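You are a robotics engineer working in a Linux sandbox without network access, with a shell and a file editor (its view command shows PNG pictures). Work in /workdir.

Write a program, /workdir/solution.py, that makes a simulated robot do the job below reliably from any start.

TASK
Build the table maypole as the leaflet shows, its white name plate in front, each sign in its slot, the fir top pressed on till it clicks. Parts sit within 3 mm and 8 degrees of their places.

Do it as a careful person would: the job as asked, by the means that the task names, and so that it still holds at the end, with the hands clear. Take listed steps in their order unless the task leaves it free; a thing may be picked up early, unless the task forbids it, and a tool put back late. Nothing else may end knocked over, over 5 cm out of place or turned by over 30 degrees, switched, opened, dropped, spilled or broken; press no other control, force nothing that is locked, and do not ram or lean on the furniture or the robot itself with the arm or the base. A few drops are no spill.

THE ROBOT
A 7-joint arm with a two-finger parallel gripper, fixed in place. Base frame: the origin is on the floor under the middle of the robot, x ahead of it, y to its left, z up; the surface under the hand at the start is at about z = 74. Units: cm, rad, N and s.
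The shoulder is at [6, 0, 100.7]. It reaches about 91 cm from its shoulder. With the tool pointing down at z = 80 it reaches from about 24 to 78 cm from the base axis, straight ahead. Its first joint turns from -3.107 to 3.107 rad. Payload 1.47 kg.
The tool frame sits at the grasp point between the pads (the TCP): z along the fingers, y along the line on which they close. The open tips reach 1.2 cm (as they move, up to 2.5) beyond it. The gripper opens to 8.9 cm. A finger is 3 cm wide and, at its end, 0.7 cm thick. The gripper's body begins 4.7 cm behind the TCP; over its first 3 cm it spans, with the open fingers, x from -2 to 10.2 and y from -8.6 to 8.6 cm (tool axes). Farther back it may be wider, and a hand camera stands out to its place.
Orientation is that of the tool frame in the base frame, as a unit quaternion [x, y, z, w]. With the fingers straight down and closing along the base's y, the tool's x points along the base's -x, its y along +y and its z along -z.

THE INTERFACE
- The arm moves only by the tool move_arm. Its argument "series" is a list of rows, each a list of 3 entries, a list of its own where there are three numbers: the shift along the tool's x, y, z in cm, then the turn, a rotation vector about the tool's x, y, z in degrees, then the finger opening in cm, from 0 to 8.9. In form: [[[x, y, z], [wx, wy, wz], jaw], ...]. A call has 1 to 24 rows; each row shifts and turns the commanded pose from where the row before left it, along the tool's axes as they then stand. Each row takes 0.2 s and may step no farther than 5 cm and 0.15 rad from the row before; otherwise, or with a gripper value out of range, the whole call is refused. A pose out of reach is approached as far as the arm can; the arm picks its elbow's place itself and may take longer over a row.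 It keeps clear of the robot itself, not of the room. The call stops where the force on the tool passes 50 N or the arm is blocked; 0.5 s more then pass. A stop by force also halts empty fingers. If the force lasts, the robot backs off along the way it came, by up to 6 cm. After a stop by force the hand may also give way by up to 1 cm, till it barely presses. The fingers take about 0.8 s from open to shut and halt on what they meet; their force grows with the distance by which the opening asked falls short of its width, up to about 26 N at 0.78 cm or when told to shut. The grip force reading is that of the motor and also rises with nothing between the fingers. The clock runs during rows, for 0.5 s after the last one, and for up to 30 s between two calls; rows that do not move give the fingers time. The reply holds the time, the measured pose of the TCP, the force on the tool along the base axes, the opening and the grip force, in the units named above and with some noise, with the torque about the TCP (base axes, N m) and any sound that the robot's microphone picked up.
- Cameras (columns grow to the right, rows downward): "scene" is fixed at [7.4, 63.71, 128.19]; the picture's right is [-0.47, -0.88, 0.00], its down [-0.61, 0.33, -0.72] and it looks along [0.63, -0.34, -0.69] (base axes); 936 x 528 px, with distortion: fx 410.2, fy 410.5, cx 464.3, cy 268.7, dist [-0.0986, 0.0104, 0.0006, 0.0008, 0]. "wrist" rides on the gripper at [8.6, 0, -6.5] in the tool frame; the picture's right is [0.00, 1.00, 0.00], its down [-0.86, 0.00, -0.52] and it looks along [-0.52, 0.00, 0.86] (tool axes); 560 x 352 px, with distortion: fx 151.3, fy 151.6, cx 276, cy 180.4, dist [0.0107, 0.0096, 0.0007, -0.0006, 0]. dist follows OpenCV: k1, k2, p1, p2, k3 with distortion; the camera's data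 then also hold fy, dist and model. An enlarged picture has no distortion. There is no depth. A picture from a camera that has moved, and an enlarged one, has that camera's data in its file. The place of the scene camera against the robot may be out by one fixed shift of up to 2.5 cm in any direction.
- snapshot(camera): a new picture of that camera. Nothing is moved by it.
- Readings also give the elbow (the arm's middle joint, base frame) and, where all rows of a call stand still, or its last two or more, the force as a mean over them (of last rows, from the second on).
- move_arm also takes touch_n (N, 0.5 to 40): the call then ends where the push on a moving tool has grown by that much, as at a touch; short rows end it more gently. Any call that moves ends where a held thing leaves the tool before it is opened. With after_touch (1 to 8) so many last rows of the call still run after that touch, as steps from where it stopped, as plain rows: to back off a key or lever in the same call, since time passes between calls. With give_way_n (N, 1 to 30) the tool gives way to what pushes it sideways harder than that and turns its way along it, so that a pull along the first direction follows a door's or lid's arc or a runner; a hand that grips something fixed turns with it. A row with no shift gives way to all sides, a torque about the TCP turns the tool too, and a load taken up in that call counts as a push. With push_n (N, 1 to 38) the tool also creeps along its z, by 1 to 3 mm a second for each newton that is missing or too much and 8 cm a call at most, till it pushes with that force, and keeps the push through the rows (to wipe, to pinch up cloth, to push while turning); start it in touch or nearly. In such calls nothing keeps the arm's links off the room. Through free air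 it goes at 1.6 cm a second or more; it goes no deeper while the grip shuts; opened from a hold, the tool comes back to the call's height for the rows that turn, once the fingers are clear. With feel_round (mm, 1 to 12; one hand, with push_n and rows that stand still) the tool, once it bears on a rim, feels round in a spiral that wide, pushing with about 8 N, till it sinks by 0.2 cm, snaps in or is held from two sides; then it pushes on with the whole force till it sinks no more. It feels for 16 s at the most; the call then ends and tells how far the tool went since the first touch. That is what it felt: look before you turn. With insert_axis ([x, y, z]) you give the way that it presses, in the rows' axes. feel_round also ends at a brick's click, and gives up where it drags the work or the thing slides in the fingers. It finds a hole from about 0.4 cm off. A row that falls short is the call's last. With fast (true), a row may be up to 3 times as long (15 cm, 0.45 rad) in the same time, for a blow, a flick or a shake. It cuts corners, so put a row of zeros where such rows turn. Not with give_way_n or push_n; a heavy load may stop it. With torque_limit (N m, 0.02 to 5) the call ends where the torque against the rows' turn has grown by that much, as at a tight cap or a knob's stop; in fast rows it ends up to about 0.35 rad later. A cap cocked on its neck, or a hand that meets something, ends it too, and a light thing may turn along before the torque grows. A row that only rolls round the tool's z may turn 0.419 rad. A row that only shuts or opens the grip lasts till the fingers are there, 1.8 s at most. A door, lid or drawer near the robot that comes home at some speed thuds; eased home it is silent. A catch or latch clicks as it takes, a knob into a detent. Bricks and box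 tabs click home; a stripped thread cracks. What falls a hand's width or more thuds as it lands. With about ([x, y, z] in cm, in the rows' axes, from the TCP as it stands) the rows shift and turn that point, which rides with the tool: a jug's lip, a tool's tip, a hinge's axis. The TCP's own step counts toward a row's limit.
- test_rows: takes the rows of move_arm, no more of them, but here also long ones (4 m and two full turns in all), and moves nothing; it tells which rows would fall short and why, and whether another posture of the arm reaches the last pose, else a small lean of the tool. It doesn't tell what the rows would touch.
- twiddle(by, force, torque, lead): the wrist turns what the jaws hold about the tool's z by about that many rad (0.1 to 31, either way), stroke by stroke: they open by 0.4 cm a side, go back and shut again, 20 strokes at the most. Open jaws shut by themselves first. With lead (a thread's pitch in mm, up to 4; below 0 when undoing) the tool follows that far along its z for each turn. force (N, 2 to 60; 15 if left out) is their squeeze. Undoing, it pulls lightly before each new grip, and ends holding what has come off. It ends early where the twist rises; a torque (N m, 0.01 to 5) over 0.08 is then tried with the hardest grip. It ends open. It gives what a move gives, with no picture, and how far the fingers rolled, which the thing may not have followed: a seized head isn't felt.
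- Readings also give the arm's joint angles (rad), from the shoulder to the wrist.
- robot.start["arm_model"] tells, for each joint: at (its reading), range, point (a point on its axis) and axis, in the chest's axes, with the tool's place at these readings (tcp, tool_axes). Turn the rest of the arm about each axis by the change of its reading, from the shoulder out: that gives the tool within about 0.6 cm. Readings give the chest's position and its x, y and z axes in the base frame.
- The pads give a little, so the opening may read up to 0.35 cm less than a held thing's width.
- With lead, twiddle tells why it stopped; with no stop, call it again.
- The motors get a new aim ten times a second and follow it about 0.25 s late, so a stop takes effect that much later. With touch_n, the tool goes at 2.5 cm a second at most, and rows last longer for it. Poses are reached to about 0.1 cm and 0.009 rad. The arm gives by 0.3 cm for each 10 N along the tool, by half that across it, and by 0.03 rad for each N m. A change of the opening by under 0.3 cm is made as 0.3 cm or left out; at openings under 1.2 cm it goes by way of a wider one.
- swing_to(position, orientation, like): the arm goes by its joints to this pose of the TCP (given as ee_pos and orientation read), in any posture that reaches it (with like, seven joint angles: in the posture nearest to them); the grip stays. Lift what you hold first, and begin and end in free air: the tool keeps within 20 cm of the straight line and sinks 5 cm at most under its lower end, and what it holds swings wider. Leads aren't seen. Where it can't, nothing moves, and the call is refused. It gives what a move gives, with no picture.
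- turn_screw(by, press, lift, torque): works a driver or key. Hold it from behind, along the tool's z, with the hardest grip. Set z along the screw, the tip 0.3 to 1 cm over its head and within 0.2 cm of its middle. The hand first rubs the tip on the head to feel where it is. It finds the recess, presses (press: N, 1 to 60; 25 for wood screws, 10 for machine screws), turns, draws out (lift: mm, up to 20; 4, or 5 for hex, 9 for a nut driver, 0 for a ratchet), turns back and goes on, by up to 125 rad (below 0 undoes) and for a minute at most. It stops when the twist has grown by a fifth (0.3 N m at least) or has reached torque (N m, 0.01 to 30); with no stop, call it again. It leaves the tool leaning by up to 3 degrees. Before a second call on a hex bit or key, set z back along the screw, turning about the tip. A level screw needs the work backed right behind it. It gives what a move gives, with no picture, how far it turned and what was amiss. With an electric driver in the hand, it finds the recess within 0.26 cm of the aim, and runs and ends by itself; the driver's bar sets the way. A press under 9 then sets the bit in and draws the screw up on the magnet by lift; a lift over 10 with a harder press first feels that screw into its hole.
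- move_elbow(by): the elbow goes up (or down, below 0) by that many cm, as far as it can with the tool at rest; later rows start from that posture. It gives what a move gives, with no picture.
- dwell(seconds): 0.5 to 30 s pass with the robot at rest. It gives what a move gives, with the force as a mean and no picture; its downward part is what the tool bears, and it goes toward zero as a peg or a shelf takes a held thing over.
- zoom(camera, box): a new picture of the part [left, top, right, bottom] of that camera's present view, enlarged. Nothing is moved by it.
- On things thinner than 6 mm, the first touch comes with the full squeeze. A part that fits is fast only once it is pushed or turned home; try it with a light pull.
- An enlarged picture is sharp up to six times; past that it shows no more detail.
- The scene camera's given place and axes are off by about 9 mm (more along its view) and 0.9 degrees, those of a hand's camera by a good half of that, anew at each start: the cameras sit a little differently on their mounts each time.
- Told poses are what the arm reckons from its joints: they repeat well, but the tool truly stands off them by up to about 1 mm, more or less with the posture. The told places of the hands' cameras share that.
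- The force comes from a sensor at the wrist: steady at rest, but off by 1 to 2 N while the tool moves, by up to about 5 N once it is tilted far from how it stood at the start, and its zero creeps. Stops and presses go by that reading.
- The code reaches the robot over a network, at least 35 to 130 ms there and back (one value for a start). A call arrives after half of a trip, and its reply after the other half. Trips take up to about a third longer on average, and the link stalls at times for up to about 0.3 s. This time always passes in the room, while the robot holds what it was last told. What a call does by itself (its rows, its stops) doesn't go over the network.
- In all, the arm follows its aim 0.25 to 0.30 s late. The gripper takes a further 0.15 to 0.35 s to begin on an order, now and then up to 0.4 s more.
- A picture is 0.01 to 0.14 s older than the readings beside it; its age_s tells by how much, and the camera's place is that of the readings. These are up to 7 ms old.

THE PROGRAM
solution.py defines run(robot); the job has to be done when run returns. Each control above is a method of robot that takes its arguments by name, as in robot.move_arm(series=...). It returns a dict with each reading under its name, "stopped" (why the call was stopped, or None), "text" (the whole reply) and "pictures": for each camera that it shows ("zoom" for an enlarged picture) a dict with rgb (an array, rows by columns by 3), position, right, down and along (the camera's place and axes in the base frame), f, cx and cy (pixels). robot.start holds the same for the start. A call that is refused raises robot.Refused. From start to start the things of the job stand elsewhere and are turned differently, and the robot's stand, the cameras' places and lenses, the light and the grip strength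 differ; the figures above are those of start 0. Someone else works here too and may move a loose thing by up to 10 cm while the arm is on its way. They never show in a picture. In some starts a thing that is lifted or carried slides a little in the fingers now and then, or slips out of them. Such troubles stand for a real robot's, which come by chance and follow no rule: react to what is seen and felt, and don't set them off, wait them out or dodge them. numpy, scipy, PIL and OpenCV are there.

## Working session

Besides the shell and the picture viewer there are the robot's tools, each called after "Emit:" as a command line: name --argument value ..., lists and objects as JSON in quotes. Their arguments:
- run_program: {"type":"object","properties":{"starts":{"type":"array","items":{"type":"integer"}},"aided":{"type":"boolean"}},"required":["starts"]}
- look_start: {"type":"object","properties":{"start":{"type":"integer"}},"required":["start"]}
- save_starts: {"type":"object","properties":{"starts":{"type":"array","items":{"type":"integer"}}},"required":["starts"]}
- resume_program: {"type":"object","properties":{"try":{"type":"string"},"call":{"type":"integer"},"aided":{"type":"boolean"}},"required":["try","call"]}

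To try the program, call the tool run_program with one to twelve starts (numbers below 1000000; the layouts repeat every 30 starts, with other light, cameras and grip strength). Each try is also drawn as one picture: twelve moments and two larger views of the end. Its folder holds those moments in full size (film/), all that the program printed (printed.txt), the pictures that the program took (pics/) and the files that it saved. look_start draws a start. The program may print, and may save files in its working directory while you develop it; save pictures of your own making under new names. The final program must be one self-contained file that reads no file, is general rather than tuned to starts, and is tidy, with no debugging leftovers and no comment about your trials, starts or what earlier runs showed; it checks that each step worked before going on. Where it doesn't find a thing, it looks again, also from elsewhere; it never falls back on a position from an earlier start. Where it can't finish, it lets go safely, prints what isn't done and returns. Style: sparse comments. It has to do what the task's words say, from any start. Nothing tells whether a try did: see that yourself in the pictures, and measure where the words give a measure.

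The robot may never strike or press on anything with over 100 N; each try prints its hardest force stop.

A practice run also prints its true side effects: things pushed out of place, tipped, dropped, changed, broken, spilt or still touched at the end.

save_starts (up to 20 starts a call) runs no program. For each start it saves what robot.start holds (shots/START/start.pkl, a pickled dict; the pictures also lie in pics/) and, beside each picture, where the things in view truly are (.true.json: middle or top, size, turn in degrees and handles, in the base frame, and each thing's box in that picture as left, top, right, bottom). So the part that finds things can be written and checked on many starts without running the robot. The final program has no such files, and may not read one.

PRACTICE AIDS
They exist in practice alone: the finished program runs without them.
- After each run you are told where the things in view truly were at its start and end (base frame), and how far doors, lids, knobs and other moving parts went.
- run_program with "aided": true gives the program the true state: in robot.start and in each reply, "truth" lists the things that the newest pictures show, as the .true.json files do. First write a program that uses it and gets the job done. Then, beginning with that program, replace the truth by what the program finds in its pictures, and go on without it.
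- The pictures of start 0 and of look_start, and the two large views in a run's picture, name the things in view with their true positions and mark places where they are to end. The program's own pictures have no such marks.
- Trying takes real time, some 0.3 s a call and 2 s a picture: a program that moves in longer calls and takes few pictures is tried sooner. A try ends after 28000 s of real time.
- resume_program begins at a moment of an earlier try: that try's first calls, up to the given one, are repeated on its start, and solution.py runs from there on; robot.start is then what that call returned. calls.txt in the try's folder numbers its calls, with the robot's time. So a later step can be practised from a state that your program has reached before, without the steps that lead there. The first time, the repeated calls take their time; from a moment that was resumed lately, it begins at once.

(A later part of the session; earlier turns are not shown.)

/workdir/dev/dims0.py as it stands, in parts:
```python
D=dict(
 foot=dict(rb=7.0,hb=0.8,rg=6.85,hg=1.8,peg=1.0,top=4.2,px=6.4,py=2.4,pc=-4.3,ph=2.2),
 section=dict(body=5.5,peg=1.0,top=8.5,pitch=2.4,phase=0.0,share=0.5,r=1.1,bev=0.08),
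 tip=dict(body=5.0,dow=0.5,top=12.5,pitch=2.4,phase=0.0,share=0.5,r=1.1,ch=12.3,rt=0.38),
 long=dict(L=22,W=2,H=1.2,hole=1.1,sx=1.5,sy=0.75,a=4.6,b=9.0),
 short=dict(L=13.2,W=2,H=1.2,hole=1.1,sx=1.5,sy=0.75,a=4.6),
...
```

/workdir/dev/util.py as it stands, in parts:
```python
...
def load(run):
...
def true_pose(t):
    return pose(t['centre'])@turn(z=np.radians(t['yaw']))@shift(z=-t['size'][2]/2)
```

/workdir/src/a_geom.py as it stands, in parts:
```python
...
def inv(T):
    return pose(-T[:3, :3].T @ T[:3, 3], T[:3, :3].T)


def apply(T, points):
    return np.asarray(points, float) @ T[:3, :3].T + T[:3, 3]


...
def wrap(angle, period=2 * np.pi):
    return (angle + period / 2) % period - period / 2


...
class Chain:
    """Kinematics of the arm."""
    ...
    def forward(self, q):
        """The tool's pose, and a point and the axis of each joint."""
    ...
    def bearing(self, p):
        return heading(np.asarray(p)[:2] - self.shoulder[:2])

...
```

```bash
cd /workdir && cat src/c_vision.py && cat dev/util.py && cat dev/base0.py
```

```text
# ---------------------------------------------------------------- seeing

def colour_maps(image):
    """How well each pixel suits each colour; the image is scaled so that the table is (1, 1, 1)."""
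    r, g, b = cv2.split(image)
    total = r + g + b + 0.03
    x, y, light = (r - g) / total, (g - b) / total, total / 3
    strength, hue = np.hypot(x, y), np.degrees(np.arctan2(y, x))

    def within(v, a, b, c, d):
        return np.minimum(ramp(v, a, b), ramp(v, d, c))
    red = within(hue, -35, -20, 10, 18) * ramp(strength, 0.14, 0.26)
    pale = ramp(strength, 0.125, 0.085)
    white = pale * np.maximum(ramp(light, 1.05, 1.3), 0.8 * ramp(x + y, 0.02, 0.045) * ramp(light, 0.35, 0.55))
    return np.array([
        np.full_like(r, 0.6),
        within(hue, 85, 105, 165, 180) * ramp(strength, 0.035, 0.085),
        red,
        within(hue, 2, 12, 29, 37) * within(strength, 0.06, 0.11, 0.38, 0.5) * ramp(light, 1.3, 1.0),
        within(hue, 27, 36, 60, 72) * within(strength, 0.065, 0.105, 0.3, 0.38),
        within(hue, 44, 52, 80, 92) * ramp(strength, 0.18, 0.28),
        within(hue, -170, -150, -95, -75) * ramp(strength, 0.05, 0.11),
        white,
        ramp(light, 0.55, 0.33) * ramp(strength, 0.22, 0.13),
        np.minimum(red + white, 1)], np.float32)


class View:
    """An undistorted picture. Its camera sits at mount on the hand, which stood at hand."""

    def __init__(self, picture, hand, mount, table_colour, jaw):
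        self.hand, self.mount, self.jaw = hand, mount, jaw
        self.f, self.centre = picture['f'], np.array([picture['cx'], picture['cy']])
        self.image = cv2.GaussianBlur(picture['rgb'].astype(np.float32) / np.float32(table_colour), (0, 0), 0.7)
        self.size = np.array(self.image.shape[1::-1])
        self.colours = colour_maps(self.image)
        level = np.sqrt(cv2.blur(self.image.mean(2), (9, 9)) + 0.1)[..., None]
        self.gx = cv2.Scharr(self.image, cv2.CV_32F, 1, 0) / (32 * level)
        self.gy = cv2.Scharr(self.image, cv2.CV_32F, 0, 1) / (32 * level)
        self.spread = {}

    @property
    def camera(self):
        return self.hand @ self.mount

    def project(self, points):
        p = apply(inv(self.camera), points)
        return self.centre + self.f * p[..., :2] / np.maximum(p[..., 2:], 0.01)

    def inside(self, pixels, margin=2):
        return np.all((pixels > margin) & (pixels < self.size - 1 - margin), axis=-1)

    def scale(self, point):
        """Pixels to the cm at that point."""
        return self.f / max(apply(inv(self.camera), point)[2], 1.0)

    def maps(self, slack):
        """Colour maps, then edge maps for eight directions, widened by about slack pixels."""
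        slack = int(np.round(1.5 ** np.round(np.log(max(slack, 1)) / np.log(1.5))))
        if slack not in self.spread:
            xx, yy, xy = dot(self.gx, self.gx), dot(self.gy, self.gy), dot(self.gx, self.gy)
            strength = np.sqrt(np.hypot(xx - yy, 2 * xy))
            angle = np.arctan2(2 * xy, xx - yy)
            disc = cv2.getStructuringElement(cv2.MORPH_ELLIPSE, (slack // 2 * 2 + 1,) * 2)
            edges = [cv2.dilate(np.float32(ramp(strength, 0.015, 0.11) * ramp(np.cos(angle - k * np.pi / 4), 0.3, 0.9)),
                                disc) for k in range(8)]
            blurred = [cv2.GaussianBlur(m, (0, 0), 0.5 * slack) for m in list(self.colours) + edges]
            self.spread[slack] = np.uint8(255 * np.array(blurred))
        return self.spread[slack]


def sample(image, pixels):
    pixels = np.float32(pixels)
    return cv2.remap(image, pixels[..., 0], pixels[..., 1], cv2.INTER_CUBIC, borderMode=cv2.BORDER_REPLICATE)


def in_sight(shape, T, view, points, others):
    """Which of the shape's points lie in the picture, hidden by nothing."""
    eye, world = view.camera[:3, 3], apply(T, points)
    seen = np.flatnonzero(view.inside(view.project(world)))
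    target = apply(T, shape.middle)
    blockers = [(shape, T, -0.012)] + [(s, P, 0.06) for s, P in others]
    blockers += [(FINGER, view.hand @ P, 0.05) for P in finger_poses(view.jaw)]
    for other, P, grow in blockers:
        middle = apply(P, other.middle) - eye
        along = np.clip(middle @ (target - eye) / np.sum((target - eye) ** 2), 0, 1)
        if len(seen) and np.linalg.norm(middle - along * (target - eye)) < other.radius + shape.radius:
            back = inv(P)
            seen = seen[~other.hides(apply(back, eye), apply(back, world[seen]), grow)]
    return seen


def outline(shape, T, view, others=()):
    """The visible edge points, and in the picture their places and outward normals."""
    e = shape.edges
    eye = apply(inv(T), view.camera[:3, 3])
    rays = unit(eye - e[:, :3])
    c1, c2 = dot(rays, e[:, 6:9]), dot(rays, e[:, 9:12])
    brink = (c1 > 0) != (c2 > 0)
    index = np.flatnonzero(brink | (e[:, 17] > 0) & (np.minimum(c1, c2) > 0.12))
    index = index[in_sight(shape, T, view, e[index, :3], others)]
    e, rays, brink = e[index], rays[index], brink[index]
    n1, n2, inward = e[:, 6:9], e[:, 9:12], e[:, 12:15]
    across = unit(np.cross(rays, e[:, 3:6]))
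    across *= np.where(dot(across, inward) > 0, -1, 1)[:, None]
    # a rounded edge shows a little inside the sharp one
    bulge = np.where(brink[:, None], across, -inward)
    points = e[:, :3] + e[:, 18:] * (bulge - (n1 + n2) / (1 + dot(n1, n2))[:, None])
    pixels = view.project(apply(T, points))
    tangent = unit(view.project(apply(T, points + 0.01 * e[:, 3:6])) - pixels)
    normal = np.c_[-tangent[:, 1], tangent[:, 0]]
    normal *= np.sign(dot(normal, view.project(apply(T, points + 0.01 * across)) - pixels))[:, None]
    crease = ~brink & (dot(n1, n2) < 0.99)
    return points, pixels, normal, e[:, 15].astype(int), e[:, 16] * np.where(crease, 0.3, 1.0), index


def surface(shape, T, view, others=(), most=400):
    eye = apply(inv(T), view.camera[:3, 3])
    index = np.flatnonzero((dot(unit(eye - shape.points), shape.normals) > 0.2) & (shape.colours != ANY))[:most]
    seen = index[in_sight(shape, T, view, shape.points[index], others)]
    return shape.points[seen], shape.colours[seen], len(seen) / max(len(index), 1)


def match(shape, T, view, reach, others=()):
    """Looks up to reach cm to both sides of each edge point for that edge in the picture."""
    points, pixels, normal, colour, weight, index = outline(shape, T, view, others)
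    if not len(points):
        return points, pixels, normal, weight, weight, index
    span = max(2.0, reach * view.scale(apply(T, shape.middle)))
    t = np.arange(-np.ceil(span) - 1, np.ceil(span) + 1.1, 0.5)
    line = pixels[:, None] + t[:, None] * normal[:, None]
    gx, gy = sample(view.gx, line), sample(view.gy, line)
    nx, ny = normal[:, :1, None], normal[:, 1:, None]
    step = np.linalg.norm(gx * nx + gy * ny, axis=2)
    clean = np.maximum(step - 1.2 * np.linalg.norm(gx * ny - gy * nx, axis=2) - 0.008, 0)
    within = np.clip(np.round(line - 2.5 * normal[:, None]), 0, view.size - 1).astype(int)
    merit = clean / (clean + 0.05) * (0.4 + 0.6 * view.colours[colour[:, None], within[..., 1], within[..., 0]])
    merit = merit[:, 2:-2] * ((step[:, 2:-2] >= step[:, 1:-3]) & (step[:, 2:-2] > step[:, 3:-1]))
    k = np.argmax(merit * np.exp(-(t[2:-2] / span) ** 2), axis=1)
    rows = np.arange(len(k))
    before, peak, after = step[rows, k], step[rows, k + 2], step[rows, k + 4]
    offset = t[k + 2] + np.clip(0.5 * (after - before) / np.maximum(2 * peak - before - after, 1e-6), -0.5, 0.5)
    return points, pixels + offset[:, None] * normal, normal, weight * merit[rows, k], weight, index


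def refine(shape, T, views, spread, others=(), reaches=(0.3, 0.2, 0.12, 0.07, 0.05), prior=None, frame=None):
    """Fits the shape's edges to the views.

    spread tells how far the pose may be from prior along and about the axes of frame,
    by default the base's axes at the shape's origin.
    """
    prior = T if prior is None else prior
    frame = pose(prior[:3, 3]) if frame is None else frame
    change = inv(frame) @ T @ inv(prior) @ frame
    x = np.r_[change[:3, 3], rotvec(change[:3, :3])]
    stiffness = np.diag(1 / np.square(np.maximum(spread, 1e-5)))
    for reach in reaches:
        matches = [(view, match(shape, T, view, reach, others)) for view in views]
        for _ in range(4):
            H, g = stiffness.copy(), -stiffness @ x
            for view, (points, found, normal, weight, _, _) in matches:
                camera, world = view.camera, apply(T, points)
                p = apply(inv(camera), world)
                pull = np.c_[normal, -dot(normal, p[:, :2]) / p[:, 2]] * view.f / p[:, 2:] @ camera[:3, :3].T
                J = np.hstack([pull @ frame[:3, :3], np.cross(world - apply(frame, x[:3]), pull) @ frame[:3, :3]])
                error = dot(found - view.project(world), normal)
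                width = max(0.7, 0.4 * reach * view.scale(apply(T, shape.middle)))
                w = 6 * weight / (1 + (error / width) ** 2) ** 2
                H += J.T @ (J * w[:, None])
                g += J.T @ (w * error)
            x += np.linalg.solve(H, g)
            T = frame @ pose(x[:3], rot(x[3:])) @ inv(frame) @ prior
    return T


def agreement(shape, T, views, others=()):
    """From 0 to 1: how well the edges and the colours in the views bear out the pose."""
    hit = length = good = count = 0.0
    for view in views:
        points, found, normal, weight, full, _ = match(shape, T, view, 0.08, others)
        error = dot(found - view.project(apply(T, points)), normal)
        width = max(1.2, 0.04 * view.scale(apply(T, shape.middle)))
        hit += np.sum(np.minimum(3 * weight, full) * np.exp(-(error / width) ** 2))
        length += full.sum()
        points, colours, _ = surface(shape, T, view, others)
        u, v = np.round(view.project(apply(T, points))).astype(int).T
        good += view.colours[colours, v, u].sum()
        count += len(points)
    return np.sqrt(hit / (length + 0.5) * good / (count + 5))


def scores(shape, T, offsets, views, slack, others=(), most=50):
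    """A quick measure of fit for the pose T shifted by each of the offsets."""
    total, share = np.zeros((2, len(offsets))), 0.3
    for view in views:
        skin, colours, seen = surface(shape, T, view, others, most)
        if seen < 0.15:
            continue
        points, _, normal, _, weight, _ = outline(shape, T, view, others)
        if not len(points):
            continue
        k = np.searchsorted(np.cumsum(weight), (np.arange(most) + 0.5) / most * weight.sum())
        ways = len(view.colours) + np.round(np.arctan2(normal[k, 1], normal[k, 0]) * 8 / np.pi).astype(int) % 8
        maps = view.maps(slack * view.scale(apply(T, shape.middle)))
        pixels = view.project(apply(T, np.vstack([skin, points[k]])) + offsets[:, None])
        pixels = np.clip(pixels + 0.5, 0, view.size - 1).astype(int)
        values = maps[np.r_[colours, ways], pixels[..., 1], pixels[..., 0]]
        total += seen * np.array([values[:, :len(skin)].mean(1), values[:, len(skin):].mean(1)]) / 255
        share += seen
    return np.sqrt(total[0] * total[1]) / share


def search(shape, poses, offsets, views, slack, others=()):
    """Each of the poses at its best offset, the best first."""
    found = []
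    for T in poses:
        values = scores(shape, T, offsets, views, slack, others)
        found.append((values.max(), pose(offsets[values.argmax()]) @ T))
    return sorted(found, key=lambda item: -item[0])
import pickle,glob,time,sys
np.set_printoptions(precision=3,suppress=True,linewidth=160)
def told(pic): return pose(pic['position'],Rotation.from_matrix(np.array([pic['right'],pic['down'],pic['along']]).T).as_matrix())
def load(run):
    L=pickle.load(open(f'runs/{run}/log.pkl','rb')); fs=sorted(f for f in glob.glob(f'runs/{run}/pics/*.png') if '/000_' not in f)
    assert len(fs)==len(L)
    for l,f in zip(L,fs): l['pic']['rgb']=cv2.imread(f)[:,:,::-1].copy(); l['file']=f
    W=[l for l in L if l['pic']['rgb'].shape[1]==560]
    Ms=[inv(pose(l['p'],l['R']))@told(l['pic']) for l in W]
    M=pose(np.mean([m[:3,3] for m in Ms],0),Rotation.from_matrix([m[:3,:3] for m in Ms]).mean().as_matrix())
    W=[l for l in W if l['cam']=='zoom']
    tc=np.median(np.vstack([l['pic']['rgb'][:200:4,::4].reshape(-1,3) for l in W if l['tag'] in('survey','short cross arm','little fir top','striped pole section')]),0)
    V=[]
    for l in W:
        v=View(l['pic'],told(l['pic'])@inv(M),M,tc,l['w']); v.tag=l['tag']; v.rgb=l['pic']['rgb']; v.file=l['file']; V.append(v)
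    TT={}
    for l in L:
        for t in l['truth'] or []: TT.setdefault((t['name'],round(t['centre'][0]/3),round(t['centre'][1]/3)),t)
    return V,M,list(TT.values())
def draw(v,items,sc=1,others=()):
    im=cv2.resize(np.ascontiguousarray(np.clip(v.image*140,0,255).astype(np.uint8)[:,:,::-1]),None,fx=sc,fy=sc,interpolation=cv2.INTER_CUBIC)
    for s,T in items:
        for p in outline(s,T,v,others)[1]:
            cv2.circle(im,tuple(np.round(((p+0.5)*sc-0.5)*16).astype(int)),10,(255,255,0),-1,cv2.LINE_AA,4)
    return im
def sheet(ims,cols,name='dev/a.png',sc=1):
    h=max(i.shape[0] for i in ims);w=max(i.shape[1] for i in ims);rows=(len(ims)+cols-1)//cols
    M=np.zeros((rows*h,cols*w,3),np.uint8)
    for k,i in enumerate(ims): M[k//cols*h:k//cols*h+i.shape[0],k%cols*w:k%cols*w+i.shape[1]]=i
    cv2.imwrite(name,cv2.resize(M,None,fx=sc,fy=sc,interpolation=cv2.INTER_AREA))
def true_pose(t):
    return pose(t['centre'])@turn(z=np.radians(t['yaw']))@shift(z=-t['size'][2]/2)
import numpy as np, cv2, pickle, time
from scipy.spatial.transform import Rotation as Rot
CAM_P=np.array([8.6,0,-6.5])
def tool_R(az,tilt=0.0):
    # tool x (camera side) towards azimuth az, fingers leaning towards az by tilt
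    return Rot.from_euler('z',az).as_matrix()@Rot.from_euler('y',-tilt).as_matrix()@np.diag([1.,-1,-1])
class Arm:
    def __init__(s,robot):
        s.r=robot; s.take(robot.start); s.jaw=8.9; s.log=[]; s.truth={}
        s.w=robot.start['pictures']['wrist'] if 'wrist' in robot.start['pictures'] else robot.snapshot(camera='wrist')['pictures']['wrist']
        w=s.w; Rc=np.array([w['right'],w['down'],w['along']]).T
        s.cR=s.R.T@Rc; s.cp=s.R.T@(w['position']-s.p)
    def take(s,o):
        s.o=o; s.p=np.array(o['ee_pos']); s.R=Rot.from_quat(o['orientation']).as_matrix(); return o
    def goto(s,p,R=None,jaw=None,step=4.0,**kw):
        R=s.R if R is None else R
        if jaw is not None: s.jaw=jaw
        p=np.array(p,float); rv=Rot.from_matrix(s.R.T@R).as_rotvec()
        n=int(max(1,np.ceil(np.linalg.norm(p-s.p)/step),np.ceil(np.linalg.norm(rv)/0.14)))
        rows=[];Rk=s.R
        for k in range(n):
            rows.append([list(Rk.T@(p-s.p)/n),list(np.degrees(rv/n)),s.jaw]); Rk=Rk@Rot.from_rotvec(rv/n).as_matrix()
        for k in range(0,n,24):
            o=s.take(s.r.move_arm(series=rows[k:k+24],**kw))
            if o['stopped']: break
        print('goto',np.round(p,1),'err',np.round(s.p-p,2),np.round(Rot.from_matrix(s.R@R.T).as_rotvec(),3),o['stopped'],o['joint angles'],o['t'])
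        return o
    def swing(s,p,R,like=None):
        kw={} if like is None else dict(like=list(like))
        o=s.take(s.r.swing_to(position=list(p),orientation=list(Rot.from_matrix(R).as_quat()),**kw))
        print('swing',np.round(s.p-p,2),o['stopped'],o['joint angles'],o['t'])
    def snap(s,tag,cam='wrist'):
        o=s.r.snapshot(camera=cam); s.keep(tag,o,cam); return o
    def keep(s,tag,o,cam):
        pic={k:v for k,v in o['pictures'][cam].items() if k!='rgb'}
        s.log.append(dict(tag=tag,n=len(s.log)+1,cam=cam,pic=pic,p=s.p,R=s.R,q=s.o['joint angles'],w=s.o['grip_width'],truth=o.get('truth')))
    def zoom_at(s,tag,X,mag):
        c=s.cR.T@(s.R.T@(np.array(X)-s.p)-s.cp); w=s.w
        u=w['cx']+w['f']*c[0]/c[2]; v=w['cy']+w['f']*c[1]/c[2]
        a,b=280/mag,176/mag
        u=np.clip(u,a,560-a); v=np.clip(v,b,352-b)
        o=s.r.zoom(camera='wrist',box=[u-a,v-b,u+a,v+b]); s.keep(tag,o,'zoom'); return o
    def save(s): pickle.dump(s.log,open('log.pkl','wb'))
```

```bash
cd /workdir && cat solution.py | sed -n '100,260p'; cat dev/t3.py dev/t4.py dev/t5.py; python3 -c "
import pickle;D=pickle.load(open('dev/D.pkl','rb'))
for k,v in D.items(): print(k,{a:round(float(b),3) for a,b in v.items()})"
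```

```text
        self.low, self.high = np.array(model['range']).T
        self.points = apply(chest, model['point'])
        self.axes = unit(np.array(model['axis']) @ chest[:3, :3].T)
        self.tool = chest @ pose(model['tcp'], Rotation.from_matrix(np.array(model['tool_axes']).T).as_matrix())
        self.shoulder = self.points[0]

    def forward(self, q):
        """The tool's pose, and a point and the axis of each joint."""
        R, p = np.eye(3), np.zeros(3)
        points, axes = np.empty((7, 3)), np.empty((7, 3))
        for i in range(7):
            points[i], axes[i] = R @ self.points[i] + p, R @ self.axes[i]
            R = R @ rot(self.axes[i] * (q[i] - self.at[i]))
            p = points[i] - R @ self.points[i]
        return pose(p, R) @ self.tool, points, axes

    def bearing(self, p):
        return heading(np.asarray(p)[:2] - self.shoulder[:2])

    def solve(self, T, q=None):
        """Joints that reach T with the elbow up and room to spare, or None."""
        fresh = q is None
        if fresh:
            q = np.array([self.bearing(T[:3, 3] - 22 * T[:3, 2]), 0.3, 0, 1.7, 0, 1.1, 0])
            first = self.forward(q)[0]
            q[6] = wrap(heading(first[:3, 1]) - heading(T[:3, 1]))
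        q = np.array(q, float)
        q[2] = 0.0
        free = [0, 1, 3, 4, 5, 6]
        for _ in range(30):
            now, points, axes = self.forward(q)
            error = np.r_[(T[:3, 3] - now[:3, 3]) / 30, cv2.Rodrigues(T[:3, :3] @ now[:3, :3].T)[0].ravel()]
            if error @ error < 1e-7:
                if fresh:
                    q[6] = wrap(q[6])
                inside = np.all(q > self.low + 0.12) and np.all(q < self.high - 0.12)
                return q if inside and 0.62 < q[3] < 2.85 else None
            J = np.hstack([np.cross(axes, now[:3, 3] - points) / 30, axes]).T[:, free]
            step = np.linalg.solve(J.T @ J + 1e-3 * np.eye(6), J.T @ error)
            q[free] += step * min(1.0, 0.5 / np.abs(step).max())
        return None
import numpy as np, cv2, pickle, time
from scipy.spatial.transform import Rotation as Rot
CAM_P=np.array([8.6,0,-6.5])
def tool_R(az,tilt=0.0):
    # tool x (camera side) towards azimuth az, fingers leaning towards az by tilt
    return Rot.from_euler('z',az).as_matrix()@Rot.from_euler('y',-tilt).as_matrix()@np.diag([1.,-1,-1])
class Arm:
    def __init__(s,robot):
        s.r=robot; s.take(robot.start); s.jaw=8.9; s.log=[]; s.truth={}
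        s.w=robot.start['pictures']['wrist'] if 'wrist' in robot.start['pictures'] else robot.snapshot(camera='wrist')['pictures']['wrist']
        w=s.w; Rc=np.array([w['right'],w['down'],w['along']]).T
        s.cR=s.R.T@Rc; s.cp=s.R.T@(w['position']-s.p)
    def take(s,o):
        s.o=o; s.p=np.array(o['ee_pos']); s.R=Rot.from_quat(o['orientation']).as_matrix(); return o
    def goto(s,p,R=None,jaw=None,step=4.0,**kw):
        R=s.R if R is None else R
        if jaw is not None: s.jaw=jaw
        p=np.array(p,float); rv=Rot.from_matrix(s.R.T@R).as_rotvec()
        n=int(max(1,np.ceil(np.linalg.norm(p-s.p)/step),np.ceil(np.linalg.norm(rv)/0.14)))
        rows=[];Rk=s.R
        for k in range(n):
            rows.append([list(Rk.T@(p-s.p)/n),list(np.degrees(rv/n)),s.jaw]); Rk=Rk@Rot.from_rotvec(rv/n).as_matrix()
        for k in range(0,n,24):
            o=s.take(s.r.move_arm(series=rows[k:k+24],**kw))
            if o['stopped']: break
        print('goto',np.round(p,1),'err',np.round(s.p-p,2),np.round(Rot.from_matrix(s.R@R.T).as_rotvec(),3),o['stopped'],o['joint angles'],o['t'])
        return o
    def swing(s,p,R,like=None):
        kw={} if like is None else dict(like=list(like))
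        o=s.take(s.r.swing_to(position=list(p),orientation=list(Rot.from_matrix(R).as_quat()),**kw))
        print('swing',np.round(s.p-p,2),o['stopped'],o['joint angles'],o['t'])
    def snap(s,tag,cam='wrist'):
        o=s.r.snapshot(camera=cam); s.keep(tag,o,cam); return o
    def keep(s,tag,o,cam):
        pic={k:v for k,v in o['pictures'][cam].items() if k!='rgb'}
        s.log.append(dict(tag=tag,n=len(s.log)+1,cam=cam,pic=pic,p=s.p,R=s.R,q=s.o['joint angles'],w=s.o['grip_width'],truth=o.get('truth')))
    def zoom_at(s,tag,X,mag):
        c=s.cR.T@(s.R.T@(np.array(X)-s.p)-s.cp); w=s.w
        u=w['cx']+w['f']*c[0]/c[2]; v=w['cy']+w['f']*c[1]/c[2]
        a,b=280/mag,176/mag
        u=np.clip(u,a,560-a); v=np.clip(v,b,352-b)
        o=s.r.zoom(camera='wrist',box=[u-a,v-b,u+a,v+b]); s.keep(tag,o,'zoom'); return o
    def save(s): pickle.dump(s.log,open('log.pkl','wb'))
def run(robot):
    import builtins
    a=Arm(robot); C=Chain(robot.start); T={}
    for t in robot.start['truth']: T.setdefault(t['name'],[]).append(t)
    S=robot.start['pictures']['scene']
    def scene(tag,X,mag=6):
        d=np.array(X)-S['position']; c=np.array([d@S['right'],d@S['down'],d@S['along']]); x=c[:2]/c[2]; r2=x@x; x=x*(1+S['dist'][0]*r2+S['dist'][1]*r2*r2)
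        u,v=S['cx']+S['f']*x[0],S['cy']+S['f']*x[1]; w,h=468/mag,264/mag
        u=np.clip(u,w,936-w); v=np.clip(v,h,528-h)
        o=robot.zoom(camera='scene',box=[u-w,v-h,u+w,v+h]); a.keep(tag,o,'zoom'); return o
    def go(H,jaw=None,**kw): return a.goto(H[:3,3],H[:3,:3],jaw,**kw)
    def show(tag,o): print('##',tag,o['t'],o['ee_pos'],o['force'],o['torque'],o['grip_width'],o['stopped'],{k:v for k,v in o.items() if k not in('stopped','text','t','ee_pos','orientation','force','mean force','torque','grip_width','grip_force','joint angles','elbow','chest position','chest axes','truth','pictures') and 'joints' not in k})
    f=T['maypole foot'][0]; F=pose([*f['centre'][:2],74])@turn(z=np.radians(f['yaw'])); fy=np.radians(f['yaw']); b=C.bearing(F[:3,3])
    H=hand_pose(apply(F,[0,0,25]),b); a.swing(H[:3,3],H[:3,:3],C.solve(H))
    go(hand_pose(apply(F,[-14,-8,25]),b+2)); go(hand_pose(apply(F,[-12,-2,2.0]),b+1.7)); a.zoom_at('side',apply(F,[0,0,2]),4); go(hand_pose(apply(F,[-12,-2,25]),b+1.7))
    plan=[('striped pole section',1,0,2.2,5.7,4.5,4,2.0),('long cross arm',0,0,7.7,2.65,4.5,2,3.0),('yellow skep sign',0,-4.6,7.8,4.5,3,1,1.1),('white heart sign',0,4.6,7.8,4.5,3,1,1.1),('blue stein sign',0,-9,7.8,4.5,3,1,1.1),('green fir sign',0,9,7.8,4.5,3,1,1.1),
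      ('striped pole section',0,0,8.9,5.7,4.5,4,1.8),('short cross arm',0,0,14.4,2.65,4.5,2,3.0),('red bell sign',0,-4.6,14.5,4.5,3,1,1.1),('black flower sign',0,4.6,14.5,4.5,3,1,1.1),('striped pole tip',0,0,15.6,8.4,4,4,1.8),('large wreath',0,0,21.1,4.4,4,4,7),('small wreath',0,0,23.9,4.4,4,4,4.2),('little fir top',0,0,26.7,2.8,6,4,1.4)]
    for name,k,x,z,g,op,sym,depth in plan:
        z+=0.2; t=T[name][k]; c=np.array([*t['centre'][:2],t['foot_top_z'][0]]); y=np.radians(t['yaw'])
        az=C.bearing(c)+wrap(y-C.bearing(c),2*np.pi/sym); H=hand_pose(c+g*UP,az)
        top=max(88,74+z+12)
        p=H[:3,3].copy(); p[2]=min(top,100); r=np.hypot(p[0]-6,p[1]); p[:2]-=max(0,r-63)*unit(p[:2]-[6,0]); H1=hand_pose(p,az)
        go(H1,op); go(shift(z=8)@H); go(H); show(name+' grip',go(H,0)); go(shift(z=8)@H); go(H1)
        G=hand_pose(apply(F,[x,0,z+g]),fy+np.pi/2 if sym==4 else fy if sym==1 else az+wrap(fy-az,np.pi))
        go(hand_pose([*(0.6*p[:2]+0.4*G[:2,3]),G[2,3]+depth+3],heading(G[:3,0])))
        go(shift(z=depth+3)@G); go(shift(z=depth+0.3)@G); show('above',a.o); print('## err',a.p-G[:3,3])
        a.zoom_at(name,apply(F,[x,0,z+depth+1]),3)
        o=go(pose(a.p-0.7*UP,a.R),step=0.08,touch_n=2); show('touch',o)
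        if o['stopped']:
            o=a.take(robot.move_arm(series=[[[0,0,0],[0,0,0],0]]*3,push_n=4,feel_round=3)); show('feel',o)
        o=go(pose([a.p[0],a.p[1],G[2,3]-0.6],a.R),step=0.2,touch_n=5); show('down',o); print('## rest',a.p-G[:3,3])
        if 'top' in name:
            for i in range(14): show('press',a.take(robot.move_arm(series=[[[0,0,0.15],[0,0,0],0]],touch_n=38)))
            a.zoom_at(name,apply(F,[x,0,z+depth+1]),3)
        o=a.take(robot.move_arm(series=[[[0,0,0],[0,0,0],a.o['grip_width']+1.2]])); a.jaw=o['grip_width']
        go(shift(z=6)@G)
        o=scene(name,apply(F,[0,0,z]),2.5); print('## truth',[(t['name'][:14],apply(inv(F),t['centre']).round(2).tolist(),t['yaw'],t['tilt']) for t in o['truth'] if np.linalg.norm(np.array(t['centre'][:2])-F[:2,3])<11 and (t['name']==name or 'arm' in t['name'] or 'top' in name)])
    go(hand_pose([45,10,104],b),8.9)
    d=heading(S['position']-a.p)
    for dd,j in((0,8.9),(-1.57,8.9),(0,2.2)):
        go(hand_pose([20,45,100],d+dd),j); scene('grip',a.p+5*UP,1.5)
    a.save()
    print(' '*2500)
for f in('src/a_geom.py','src/b_shapes.py','src/c_vision.py','dev/dims0.py','dev/util.py'): exec(open(f).read())
import os
if os.path.exists('dev/D.pkl'):
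    for k,d in pickle.load(open('dev/D.pkl','rb')).items(): D[k].update(d)
S={k:build(k,d) for k,d in D.items()}
out={};ims=[]
for run in['007_start4','007_start10','007_start22','007_start27']:
    V,M,TT=load(run)
    T0=true_pose([t for t in TT if t['name']=='maypole foot'][0]); s=S['foot']
    VV=[v for v in V if v.tag in('calib','survey','over') and surface(s,T0,v)[2]>0.6]
    ms=[]
    for v in VV:
        T=search(s,[T0],grid(np.arange(-1.6,1.7,0.2),np.arange(-1.6,1.7,0.2),[0]),[v],0.25)[0][1]
        T=refine(s,T,[v],[1,1,1,0.01,0.01,0.05]); ms.append(match(s,T,v,0.05))
    def res(x):
        r=[]
        for v,m in zip(VV,ms):
            v.mount=pose(x[:3])@M@turn(*x[3:6]); r.append(np.sqrt(m[3]*6)*dot(m[1]-v.project(apply(pose(x[6:9])@T0@turn(z=x[9]),m[0])),m[2]))
        return np.concatenate(r+[x[:3]/0.5,x[3:6]/0.01,x[8:9]/0.01])
    x=np.zeros(10)
    for it in range(3):
        x=least_squares(res,x,loss='soft_l1',f_scale=0.5).x; r=res(x); T=pose(x[6:9])@T0@turn(z=x[9])
        ms=[match(s,T,v,0.1) for v in VV]
    print(run,len(VV),np.median(abs(r)),x[:3],np.degrees(x[3:6]),x[6:9],np.degrees(x[9]))
    out[run]=VV[0].mount
    for v in V: v.mount=out[run]
    if run=='007_start4':
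        ims+=[draw(v,[(s,T)]) for v in VV[-2:]]
        K={'striped pole section':'section','striped pole tip':'tip','long cross arm':'long','short cross arm':'short','large wreath':'large','small wreath':'small','red bell sign':'sign','yellow skep sign':'sign'}
        for t in TT:
            if t['name'] in K:
                vs=sorted([v for v in V if v.tag==t['name']],key=lambda v:np.linalg.norm(v.hand[:2,3]-t['centre'][:2]))[:2]
                ims.append(draw(vs[0],[(S[K[t['name']]],true_pose(t))]))
    if run=='007_start22':
        t=[t for t in TT if 'fir top' in t['name']][0]; ims.append(draw([v for v in V if v.tag==t['name']][0],[(S['fir'],true_pose(t))]))
pickle.dump(out,open('dev/mounts.pkl','wb'))
sheet(ims,3)
for f in('src/a_geom.py','src/b_shapes.py','src/c_vision.py','dev/dims0.py','dev/util.py'): exec(open(f).read())
import os
if os.path.exists('dev/D.pkl'):
    for k,d in pickle.load(open('dev/D.pkl','rb')).items(): D[k].update(d)
S={k:build(k,d) for k,d in D.items()}
MM=pickle.load(open('dev/mounts.pkl','rb'))
K={'maypole foot':'foot','striped pole section':'section','striped pole tip':'tip','long cross arm':'long','short cross arm':'short','large wreath':'large','small wreath':'small','red bell sign':'sign','blue stein sign':'sign','green fir sign':'sign','white heart sign':'sign','little fir top':'fir'}
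inst=[]
for run in MM:
    V,M,TT=load(run)
    for v in V: v.mount=MM[run]; v.h0=v.hand.copy(); v.run=run
    for t in TT:
        if t['name'] not in K or t['tilt']==90: continue
        T=true_pose(t)
        vs=sorted([v for v in V if v.tag==t['name']],key=lambda v:np.linalg.norm(v.hand[:2,3]-t['centre'][:2]))[:2]
        if t['name']=='maypole foot': vs=[v for v in V if v.tag in('calib','survey') and surface(S['foot'],T,v)[2]>0.6]
        if t['tilt']:
            T=search(S['fir'],[pose(t['centre'])@turn(z=a)@turn(y=np.radians(113))@shift(z=-2.85) for a in np.arange(0,6.28,0.1)],np.zeros((1,3)),vs,0.2)[0][1]
        inst.append(dict(k=K[t['name']],T=T,T0=T.copy(),vs=vs,run=run,lying=t['tilt']>0))
    del V
if not os.path.exists('dev/D.pkl'):
  for k in('section','tip'):
    best=[]
    for pitch in(-2.6,-2.4,-2.2,2.2,2.4,2.6):
        for ph in np.arange(0,6.28,0.4):
            s=build(k,dict(D[k],pitch=pitch,phase=ph)); tot=0
            for i in inst:
                if i['k']==k:
                    for v in i['vs']:
                        p,c,_=surface(s,i['T'],v); u=np.round(v.project(apply(i['T'],p))).astype(int); tot+=v.colours[c,u[:,1],u[:,0]].mean()
            best.append((tot,pitch,ph))
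    print(k,sorted(best)[-3:]); D[k].update(pitch=max(best)[1],phase=max(best)[2])
for reach in(0.3,0.25,0.2,0.15,0.1,0.07,0.05,0.05):
    S={k:build(k,d) for k,d in D.items()}; idx={}
    def I(key,n):
        if key not in idx: o=sum(len(a) for a in idx.values()); idx[key]=np.arange(o,o+n)
        return idx[key]
    dE={}
    for k,d in D.items():
        dE[k]=[]
        for n in d:
            for eps in(1e-5,-1e-5):
                e=build(k,dict(d,**{n:d[n]+eps})).edges
                if len(e)==len(S[k].edges): break
            dE[k].append((e[:,:3]-S[k].edges[:,:3])/eps)
        dE[k]=np.array(dE[k])
    H=np.zeros((1500,1500));g=np.zeros(1500);errs={}
    for ii,i in enumerate(inst):
        T=i['T'];s=S[i['k']]; oth=[(S[j['k']],j['T']) for j in inst if j is not i and j['run']==i['run']]
        for vi,v in enumerate(i['vs']):
            P,found,normal,w,_,index=match(s,T,v,reach,oth); cam=v.camera; W=apply(T,P); p=apply(inv(cam),W)
            pull=np.c_[normal,-dot(normal,p[:,:2])/p[:,2]]*v.f/p[:,2:]@cam[:3,:3].T
            J=np.hstack([pull,np.cross(W-T[:3,3],pull),-pull@v.hand[:3,:3],-np.cross(W-cam[:3,3],pull)@cam[:3,:3],-pull,np.einsum('dni,ni->nd',dE[i['k']][:,index],pull@T[:3,:3])])
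            c=np.r_[I(ii,6),I(i['run'],6),I((ii,vi),3),I(i['k'],len(D[i['k']]))]
            e=dot(found-v.project(W),normal); errs.setdefault(i['k'],[]).append(np.median(abs(e[w>0.03]))/v.scale(T[:3,3])); w=6*w/(1+(e/max(0.7,0.4*reach*v.scale(T[:3,3])))**2)**2
            H[np.ix_(c,c)]+=J.T@(J*w[:,None]); g[c]+=J.T@(w*e)
            c=I((ii,vi),3); H[c,c]+=1/0.01**2; g[c]-=(v.hand[:3,3]-v.h0[:3,3])/0.01**2
        c=I(ii,6); sp=np.array([0.05,0.05,0.02,1e-4,1e-4,0.003]) if not i['lying'] else np.ones(6); H[c,c]+=1/sp**2; g[c]-=np.r_[T[:3,3]-i['T0'][:3,3],rotvec(T[:3,:3]@i['T0'][:3,:3].T)]/sp**2
    x=np.linalg.solve(H+np.eye(1500)*100,g)
    for run in MM: MM[run]=pose(x[idx[run]][:3])@MM[run]@turn(*x[idx[run]][3:])
    for k,d in D.items():
        for n,dx in zip(d,x[idx[k]]): d[n]+=dx
    for ii,i in enumerate(inst):
        y=x[idx[ii]]; i['T']=pose(i['T'][:3,3]+y[:3],rot(y[3:])@i['T'][:3,:3])
        for vi,v in enumerate(i['vs']): v.mount=MM[i['run']]; v.hand=pose(x[idx[ii,vi]])@v.hand
print({k:np.mean(e).round(3) for k,e in errs.items()})
for k,d in D.items(): print(k,' '.join(f'{n}={v:.3f}' for n,v in d.items()))
for run in MM:
    print(run,MM[run][:3,3]-M[:3,3],np.degrees(rotvec(M[:3,:3].T@MM[run][:3,:3])))
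    print('  dz',np.array([i['T'][2,3]-i['T0'][2,3] for i in inst if i['run']==run]).round(2))
    print('  dyaw',[(i['k'],np.degrees(rotvec(i['T'][:3,:3]@i['T0'][:3,:3].T)[2]).round(1).item()) for i in inst if i['run']==run and i['k'] in('section','tip')])
    print('  view err',np.array([np.linalg.norm(v.hand[:3,3]-v.h0[:3,3]) for i in inst if i['run']==run and i['k']=='foot' for v in i['vs']]).round(2))
pickle.dump(D,open('dev/D.pkl','wb')); pickle.dump(MM,open('dev/mounts2.pkl','wb'))
ims=[]
for k in D:
    L=[i for i in inst if i['k']==k]
    for i in ([L[-1],L[1]] if k in('section','tip','fir') else [L[-1]]):
        v=i['vs'][-1]; im=draw(v,[(S[k],i['T'])],1.6); c=(v.project(apply(i['T'],S[k].middle))*1.6).astype(int); c=np.clip(c,[210,210],[896-210,560-210]); ims.append(im[c[1]-210:c[1]+210,c[0]-210:c[0]+210])
sheet(ims,4)
for f in('src/a_geom.py','src/b_shapes.py','src/c_vision.py','dev/dims0.py','dev/util.py'): exec(open(f).read())
L=pickle.load(open('runs/006_start3/log.pkl','rb')); fs=sorted(glob.glob('runs/006_start3/pics/*zoom.png'))
ims=[cv2.resize(cv2.imread(sorted(glob.glob('runs/009_start1/pics/*zoom.png'))[0]),None,fx=1.5,fy=1.5)[:500,:840]]
# gripper crops from the start pictures
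for s in (0,4,3,10,9,15,17):
    d=pickle.load(open(f'shots/{s}/start.pkl','rb')); p=d['pictures']['scene']; C=told(p); c=apply(inv(C),np.array(d['ee_pos'])+[0,0,9]); u=np.array([p['cx'],p['cy']])+p['f']*c[:2]/c[2]*0.96
    r=int(17*p['f']/c[2]); im=cv2.getRectSubPix(p['rgb'][:,:,::-1].copy(),(int(1.68*r),2*r),tuple(u)); ims.append(cv2.resize(im,(420,500),interpolation=cv2.INTER_CUBIC))
cv2.imwrite('dev/a.png',np.vstack([np.hstack(ims[:3]),np.hstack(ims[3:7])]))
foot {'rb': 6.96, 'hb': 1.666, 'rg': 6.959, 'hg': 1.667, 'peg': 0.982, 'top': 4.164, 'px': 6.196, 'py': 2.195, 'pc': -4.288, 'ph': 2.516}
section {'body': 5.483, 'peg': 0.976, 'top': 8.477, 'pitch': 2.682, 'phase': 1.727, 'share': 0.493, 'r': 1.109, 'bev': 0.08}
tip {'body': 5.506, 'dow': 0.498, 'top': 12.482, 'pitch': 2.678, 'phase': 1.785, 'share': 0.488, 'r': 1.106, 'ch': 12.29, 'rt': 0.349}
long {'L': 21.902, 'W': 1.963, 'H': 1.168, 'hole': 1.085, 'sx': 1.506, 'sy': 0.699, 'a': 4.594, 'b': 8.989}
short {'L': 13.114, 'W': 1.96, 'H': 1.172, 'hole': 1.104, 'sx': 1.527, 'sy': 0.717, 'a': 4.59}
sign {'t': 0.577, 'x0': 1.187, 'z0': 1.074, 'x1': 1.693, 'z1': 2.26, 'x2': 1.69, 'z2': 4.464, 'top': 4.965}
large {'r': 0.901, 'ri': 0.533, 'h': 2.828, 'R': 3.687, 't': 0.544, 'z': 0.651, 'zs': 1.625, 'zb': 1.182, 'rb': 3.498}
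small {'r': 0.906, 'ri': 0.539, 'h': 2.763, 'R': 2.266, 't': 0.546, 'z': 0.582, 'zs': 1.561, 'zb': 1.137, 'rb': 2.115}
fir {'rt': 0.989, 'ht': 1.603, 'r1': 1.801, 'h1': 1.857, 'r1b': 1.104, 'z2': 2.902, 'r2': 1.499, 'r2b': 0.692, 'z3': 4.2, 'r3': 0.998, 'top': 5.857}
```

View /workdir/start0/pics/000_scene.png

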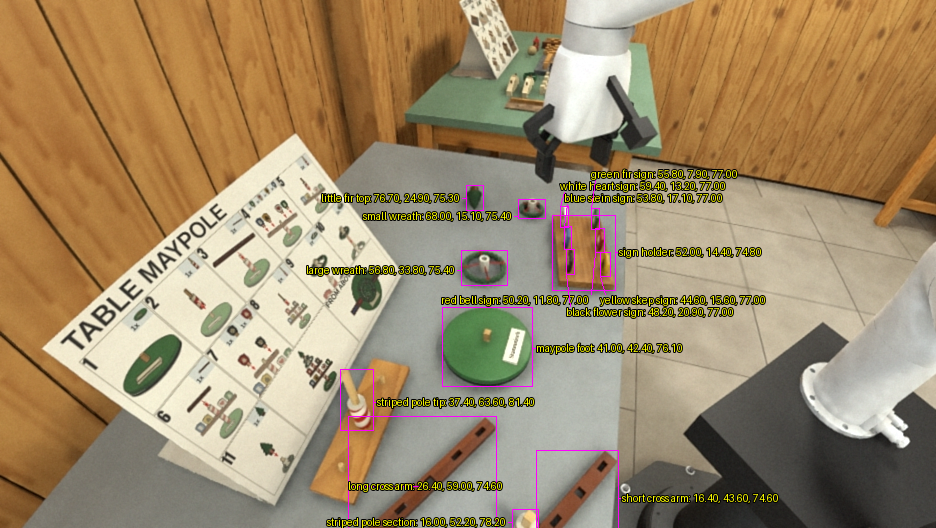

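View /workdir/dev/a.png

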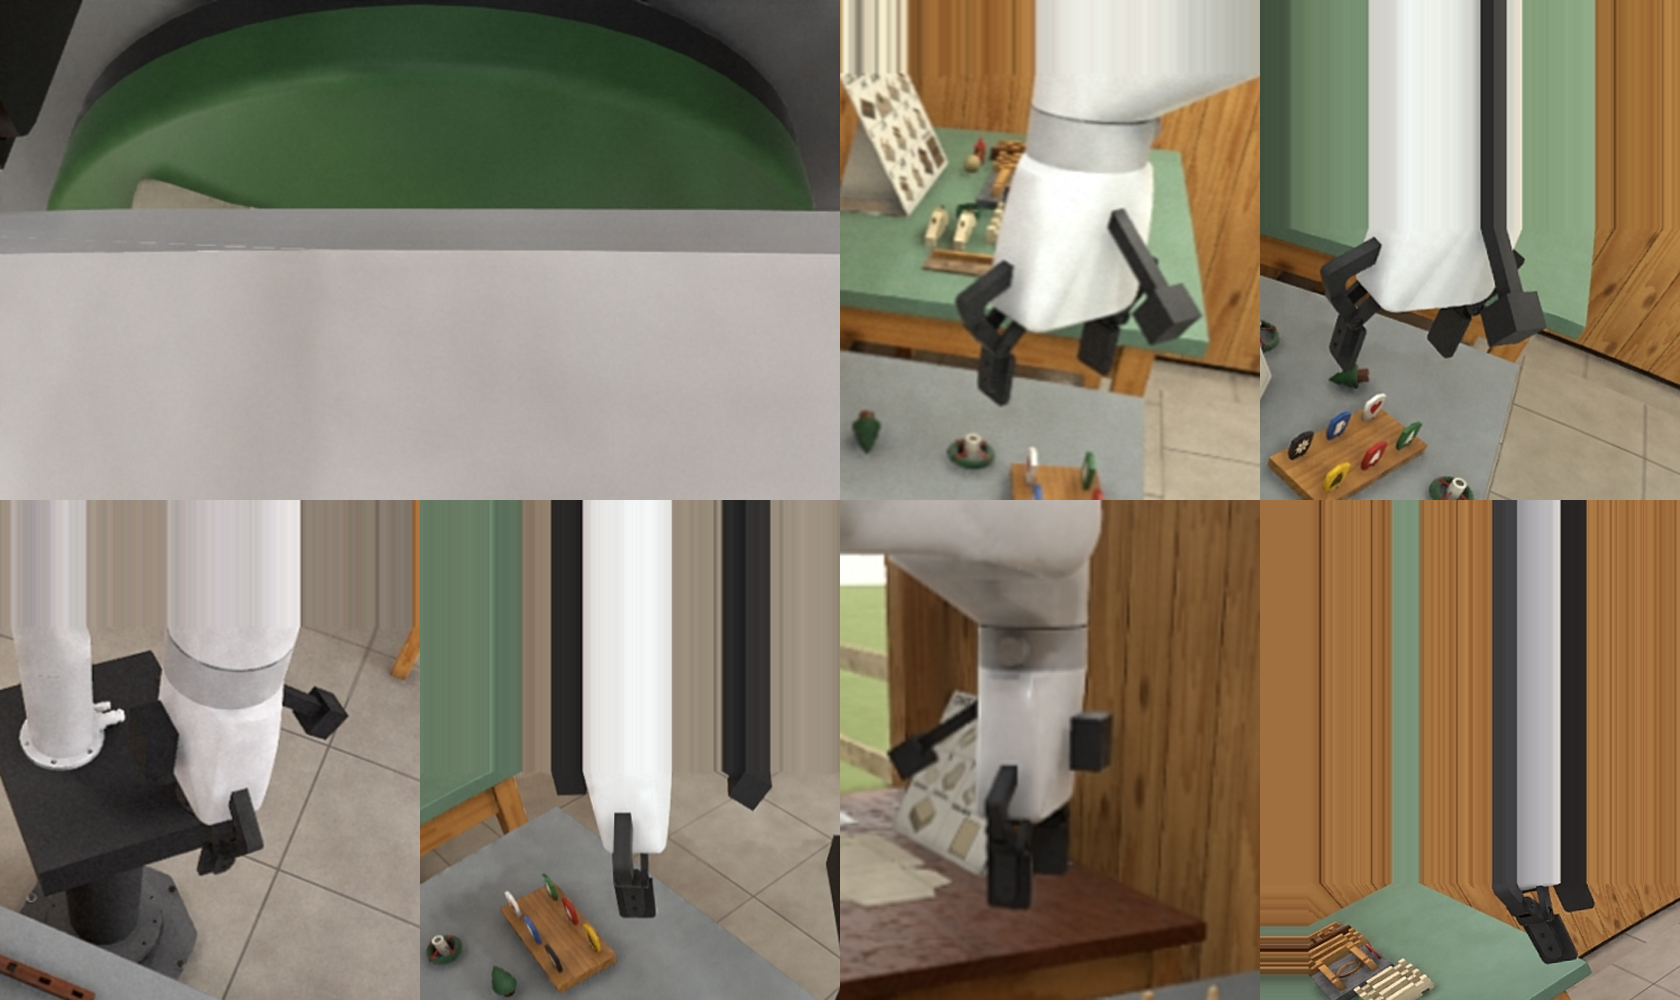

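```bash
cd /workdir && cat > dev/t6.py <<'E'
for f in('src/a_geom.py','src/b_shapes.py','src/c_vision.py','dev/dims0.py','dev/util.py'): exec(open(f).read())
import json
rows=[]
for s in range(30):
    d=pickle.load(open(f'shots/{s}/start.pkl','rb')); C=Chain(d); T={}
    if s==0: print(C.low,C.high); print(C.forward(np.zeros(7))[1:],C.forward(np.zeros(7))[0])
    for f in glob.glob(f'shots/{s}/pics/*.true.json'):
        j=json.load(open(f)); j=j if isinstance(j,list) else j['things']
        for t in j: T[(t['name'],tuple(t['centre']))]=t
    g=lambda n:[t for t in T.values() if t['name']==n or n in t['name']]
    r=lambda t:int(np.linalg.norm(np.array(t['centre'][:2])-C.shoulder[:2]))
    ry=lambda t:int(np.degrees(wrap(np.radians(t['yaw'])-C.bearing(t['centre']),np.pi)))
    f=g('maypole foot'); F=true_pose(f[0]) if f else None
    L=g('leaflet'); 
    print(s,C.shoulder.round(0),'foot',[(r(t),int(np.degrees(C.bearing(t['centre']))),t['yaw']) for t in f],'leaf',[(apply(inv(F),t['centre'])[:2].round().tolist(),t['yaw']-f[0]['yaw']) for t in L if f],'arms',[(r(t),ry(t)) for t in g('cross arm')],'hold',[(r(t),t['yaw']-f[0]['yaw']) for t in g('holder') if f],'hand',np.round(d['ee_pos']).tolist())
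E
python3 dev/t6.py; ls runs/007_start4/pics | head -20
```

```text
[-3.054 -2.025 -3.054 -0.052 -3.054 -1.658 -3.054] [3.054 2.059 3.054 3.159 3.054 3.107 3.054]
(array([[  5.99 ,   0.   , 100.7  ],
       [  5.99 ,   0.   , 100.7  ],
       [  5.994,  -0.   , 129.999],
       [ 11.243,   0.003, 129.996],
       [  3.498,  -0.001, 164.247],
       [  3.498,  -0.001, 164.247],
       [ -4.104,   0.002, 173.943]]), array([[ 0.,  0.,  1.],
       [ 0.,  1.,  0.],
       [ 0., -0.,  1.],
       [-0.,  1.,  0.],
       [ 0., -0.,  1.],
       [-0.,  1.,  0.],
       [ 0., -0.,  1.]])) [[ -1.      0.      0.     -4.102]
 [ -0.     -1.     -0.      0.004]
 [  0.     -0.      1.    188.923]
 [  0.      0.      0.      1.   ]]
0 [  6.   0. 101.] foot [(54, 50, -45.0)] leaf [] arms [(62, 36), (44, 27)] hold [(48, 11.0)] hand [46.0, 27.0, 100.0]
1 [  6.  -0. 101.] foot [(45, 51, -45.0)] leaf [] arms [(50, 58), (54, -89)] hold [] hand [2.0, 37.0, 104.0]
2 [  6.   0. 101.] foot [(54, 50, -45.0)] leaf [] arms [(46, 82), (64, 85)] hold [] hand [22.0, 41.0, 106.0]
3 [  6.   0. 101.] foot [(50, 50, -45.0)] leaf [] arms [(38, 74), (53, 50)] hold [] hand [5.0, 38.0, 102.0]
4 [  6.  -0. 101.] foot [(50, 56, -45.0)] leaf [] arms [(43, 48), (50, -20)] hold [(48, -26.0)] hand [39.0, 33.0, 100.0]
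5 [  6.   0. 101.] foot [(52, 62, -45.0)] leaf [] arms [(78, 62), (47, 19)] hold [] hand [8.0, 45.0, 107.0]
6 [  6.  -0. 101.] foot [] leaf [] arms [(73, 61), (56, -45)] hold [] hand [45.0, -13.0, 99.0]
7 [  6.   0. 101.] foot [(54, 50, -45.0)] leaf [] arms [(60, -16), (53, -11)] hold [] hand [22.0, 45.0, 100.0]
8 [  6.   0. 101.] foot [(50, 31, -90.0)] leaf [] arms [(63, 5), (63, 42)] hold [(40, -3.0)] hand [44.0, 30.0, 105.0]
9 [  6.   0. 101.] foot [(50, 50, -45.0)] leaf [] arms [(41, 70), (59, 83)] hold [] hand [15.0, 33.0, 107.0]
10 [  6.   0. 101.] foot [(49, 45, -45.0)] leaf [] arms [(45, 32), (55, 25)] hold [(57, -8.0)] hand [45.0, 28.0, 100.0]
11 [  6.   0. 101.] foot [(49, 45, -45.0)] leaf [] arms [(54, 45), (63, -15)] hold [(51, 17.0)] hand [47.0, 25.0, 99.0]
12 [  6.  -0. 101.] foot [(45, 51, -45.0)] leaf [] arms [(50, 45), (51, 73)] hold [(46, -5.0)] hand [45.0, 9.0, 106.0]
13 [  6.  -0. 101.] foot [(61, 59, -45.0)] leaf [] arms [(57, 38), (67, 35)] hold [(53, 14.0)] hand [18.0, 32.0, 106.0]
14 [  6.   0. 101.] foot [(45, 57, -45.0)] leaf [] arms [(38, 71), (51, 22)] hold [(42, 26.0)] hand [31.0, 24.0, 100.0]
15 [  6.   0. 101.] foot [(47, 63, -45.0)] leaf [] arms [(61, -18), (48, -24)] hold [(40, 18.0)] hand [40.0, 19.0, 109.0]
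16 [  6.   0. 101.] foot [] leaf [] arms [(52, 45), (66, 32)] hold [] hand [46.0, -1.0, 98.0]
17 [  6.  -0. 101.] foot [(52, 62, -45.0)] leaf [] arms [(57, 49), (80, 34)] hold [(46, -3.0)] hand [46.0, 26.0, 108.0]
18 [  6.   0. 101.] foot [(50, 50, -45.0)] leaf [] arms [(50, 66), (69, 74)] hold [] hand [11.0, 38.0, 101.0]
19 [  6.   0. 101.] foot [(52, 62, -45.0)] leaf [] arms [(38, 80), (53, 31)] hold [(49, 0.0)] hand [18.0, 35.0, 102.0]
20 [  6.   0. 101.] foot [(54, 45, -45.0)] leaf [] arms [(42, 84), (79, 57)] hold [(53, 20.0)] hand [42.0, 15.0, 107.0]
21 [  6.   0. 101.] foot [(54, 50, -45.0)] leaf [] arms [(59, 72), (55, -60)] hold [(53, 9.0)] hand [46.0, 23.0, 101.0]
22 [  6.   0. 101.] foot [(60, 54, -45.0)] leaf [] arms [(60, -24), (61, 33)] hold [(50, 1.0)] hand [32.0, 39.0, 104.0]
23 [  6.  -0. 101.] foot [] leaf [] arms [(50, -40), (67, 46)] hold [] hand [-6.0, 36.0, 101.0]
24 [  6.  -0. 101.] foot [(49, 45, -45.0)] leaf [] arms [(44, -7), (46, -26)] hold [(49, 2.0)] hand [31.0, 27.0, 102.0]
25 [  6.  -0. 101.] foot [(45, 20, -90.0)] leaf [] arms [(52, 37), (62, 52)] hold [(41, -21.0)] hand [45.0, -10.0, 98.0]
26 [  6.  -0. 101.] foot [] leaf [] arms [(52, 59), (64, 59)] hold [] hand [46.0, 9.0, 99.0]
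27 [  6.   0. 101.] foot [(55, 55, -45.0)] leaf [] arms [(63, 57), (41, -62)] hold [] hand [12.0, 48.0, 107.0]
28 [  6.   0. 101.] foot [(44, 45, -45.0)] leaf [] arms [(41, 74), (50, 71)] hold [(47, 26.0)] hand [41.0, 6.0, 105.0]
29 [  6.   0. 101.] foot [(45, 51, -45.0)] leaf [] arms [(44, 13), (63, 18)] hold [(45, 0.0)] hand [45.0, 9.0, 100.0]
000_scene.json
000_scene.png
000_wrist.json
000_wrist.png
003_zoom.json
003_zoom.png
006_zoom.json
006_zoom.png
008_zoom.json
008_zoom.png
010_zoom.json
010_zoom.png
013_zoom.json
013_zoom.png
015_zoom.json
015_zoom.png
017_zoom.json
017_zoom.png
020_zoom.json
020_zoom.png
```

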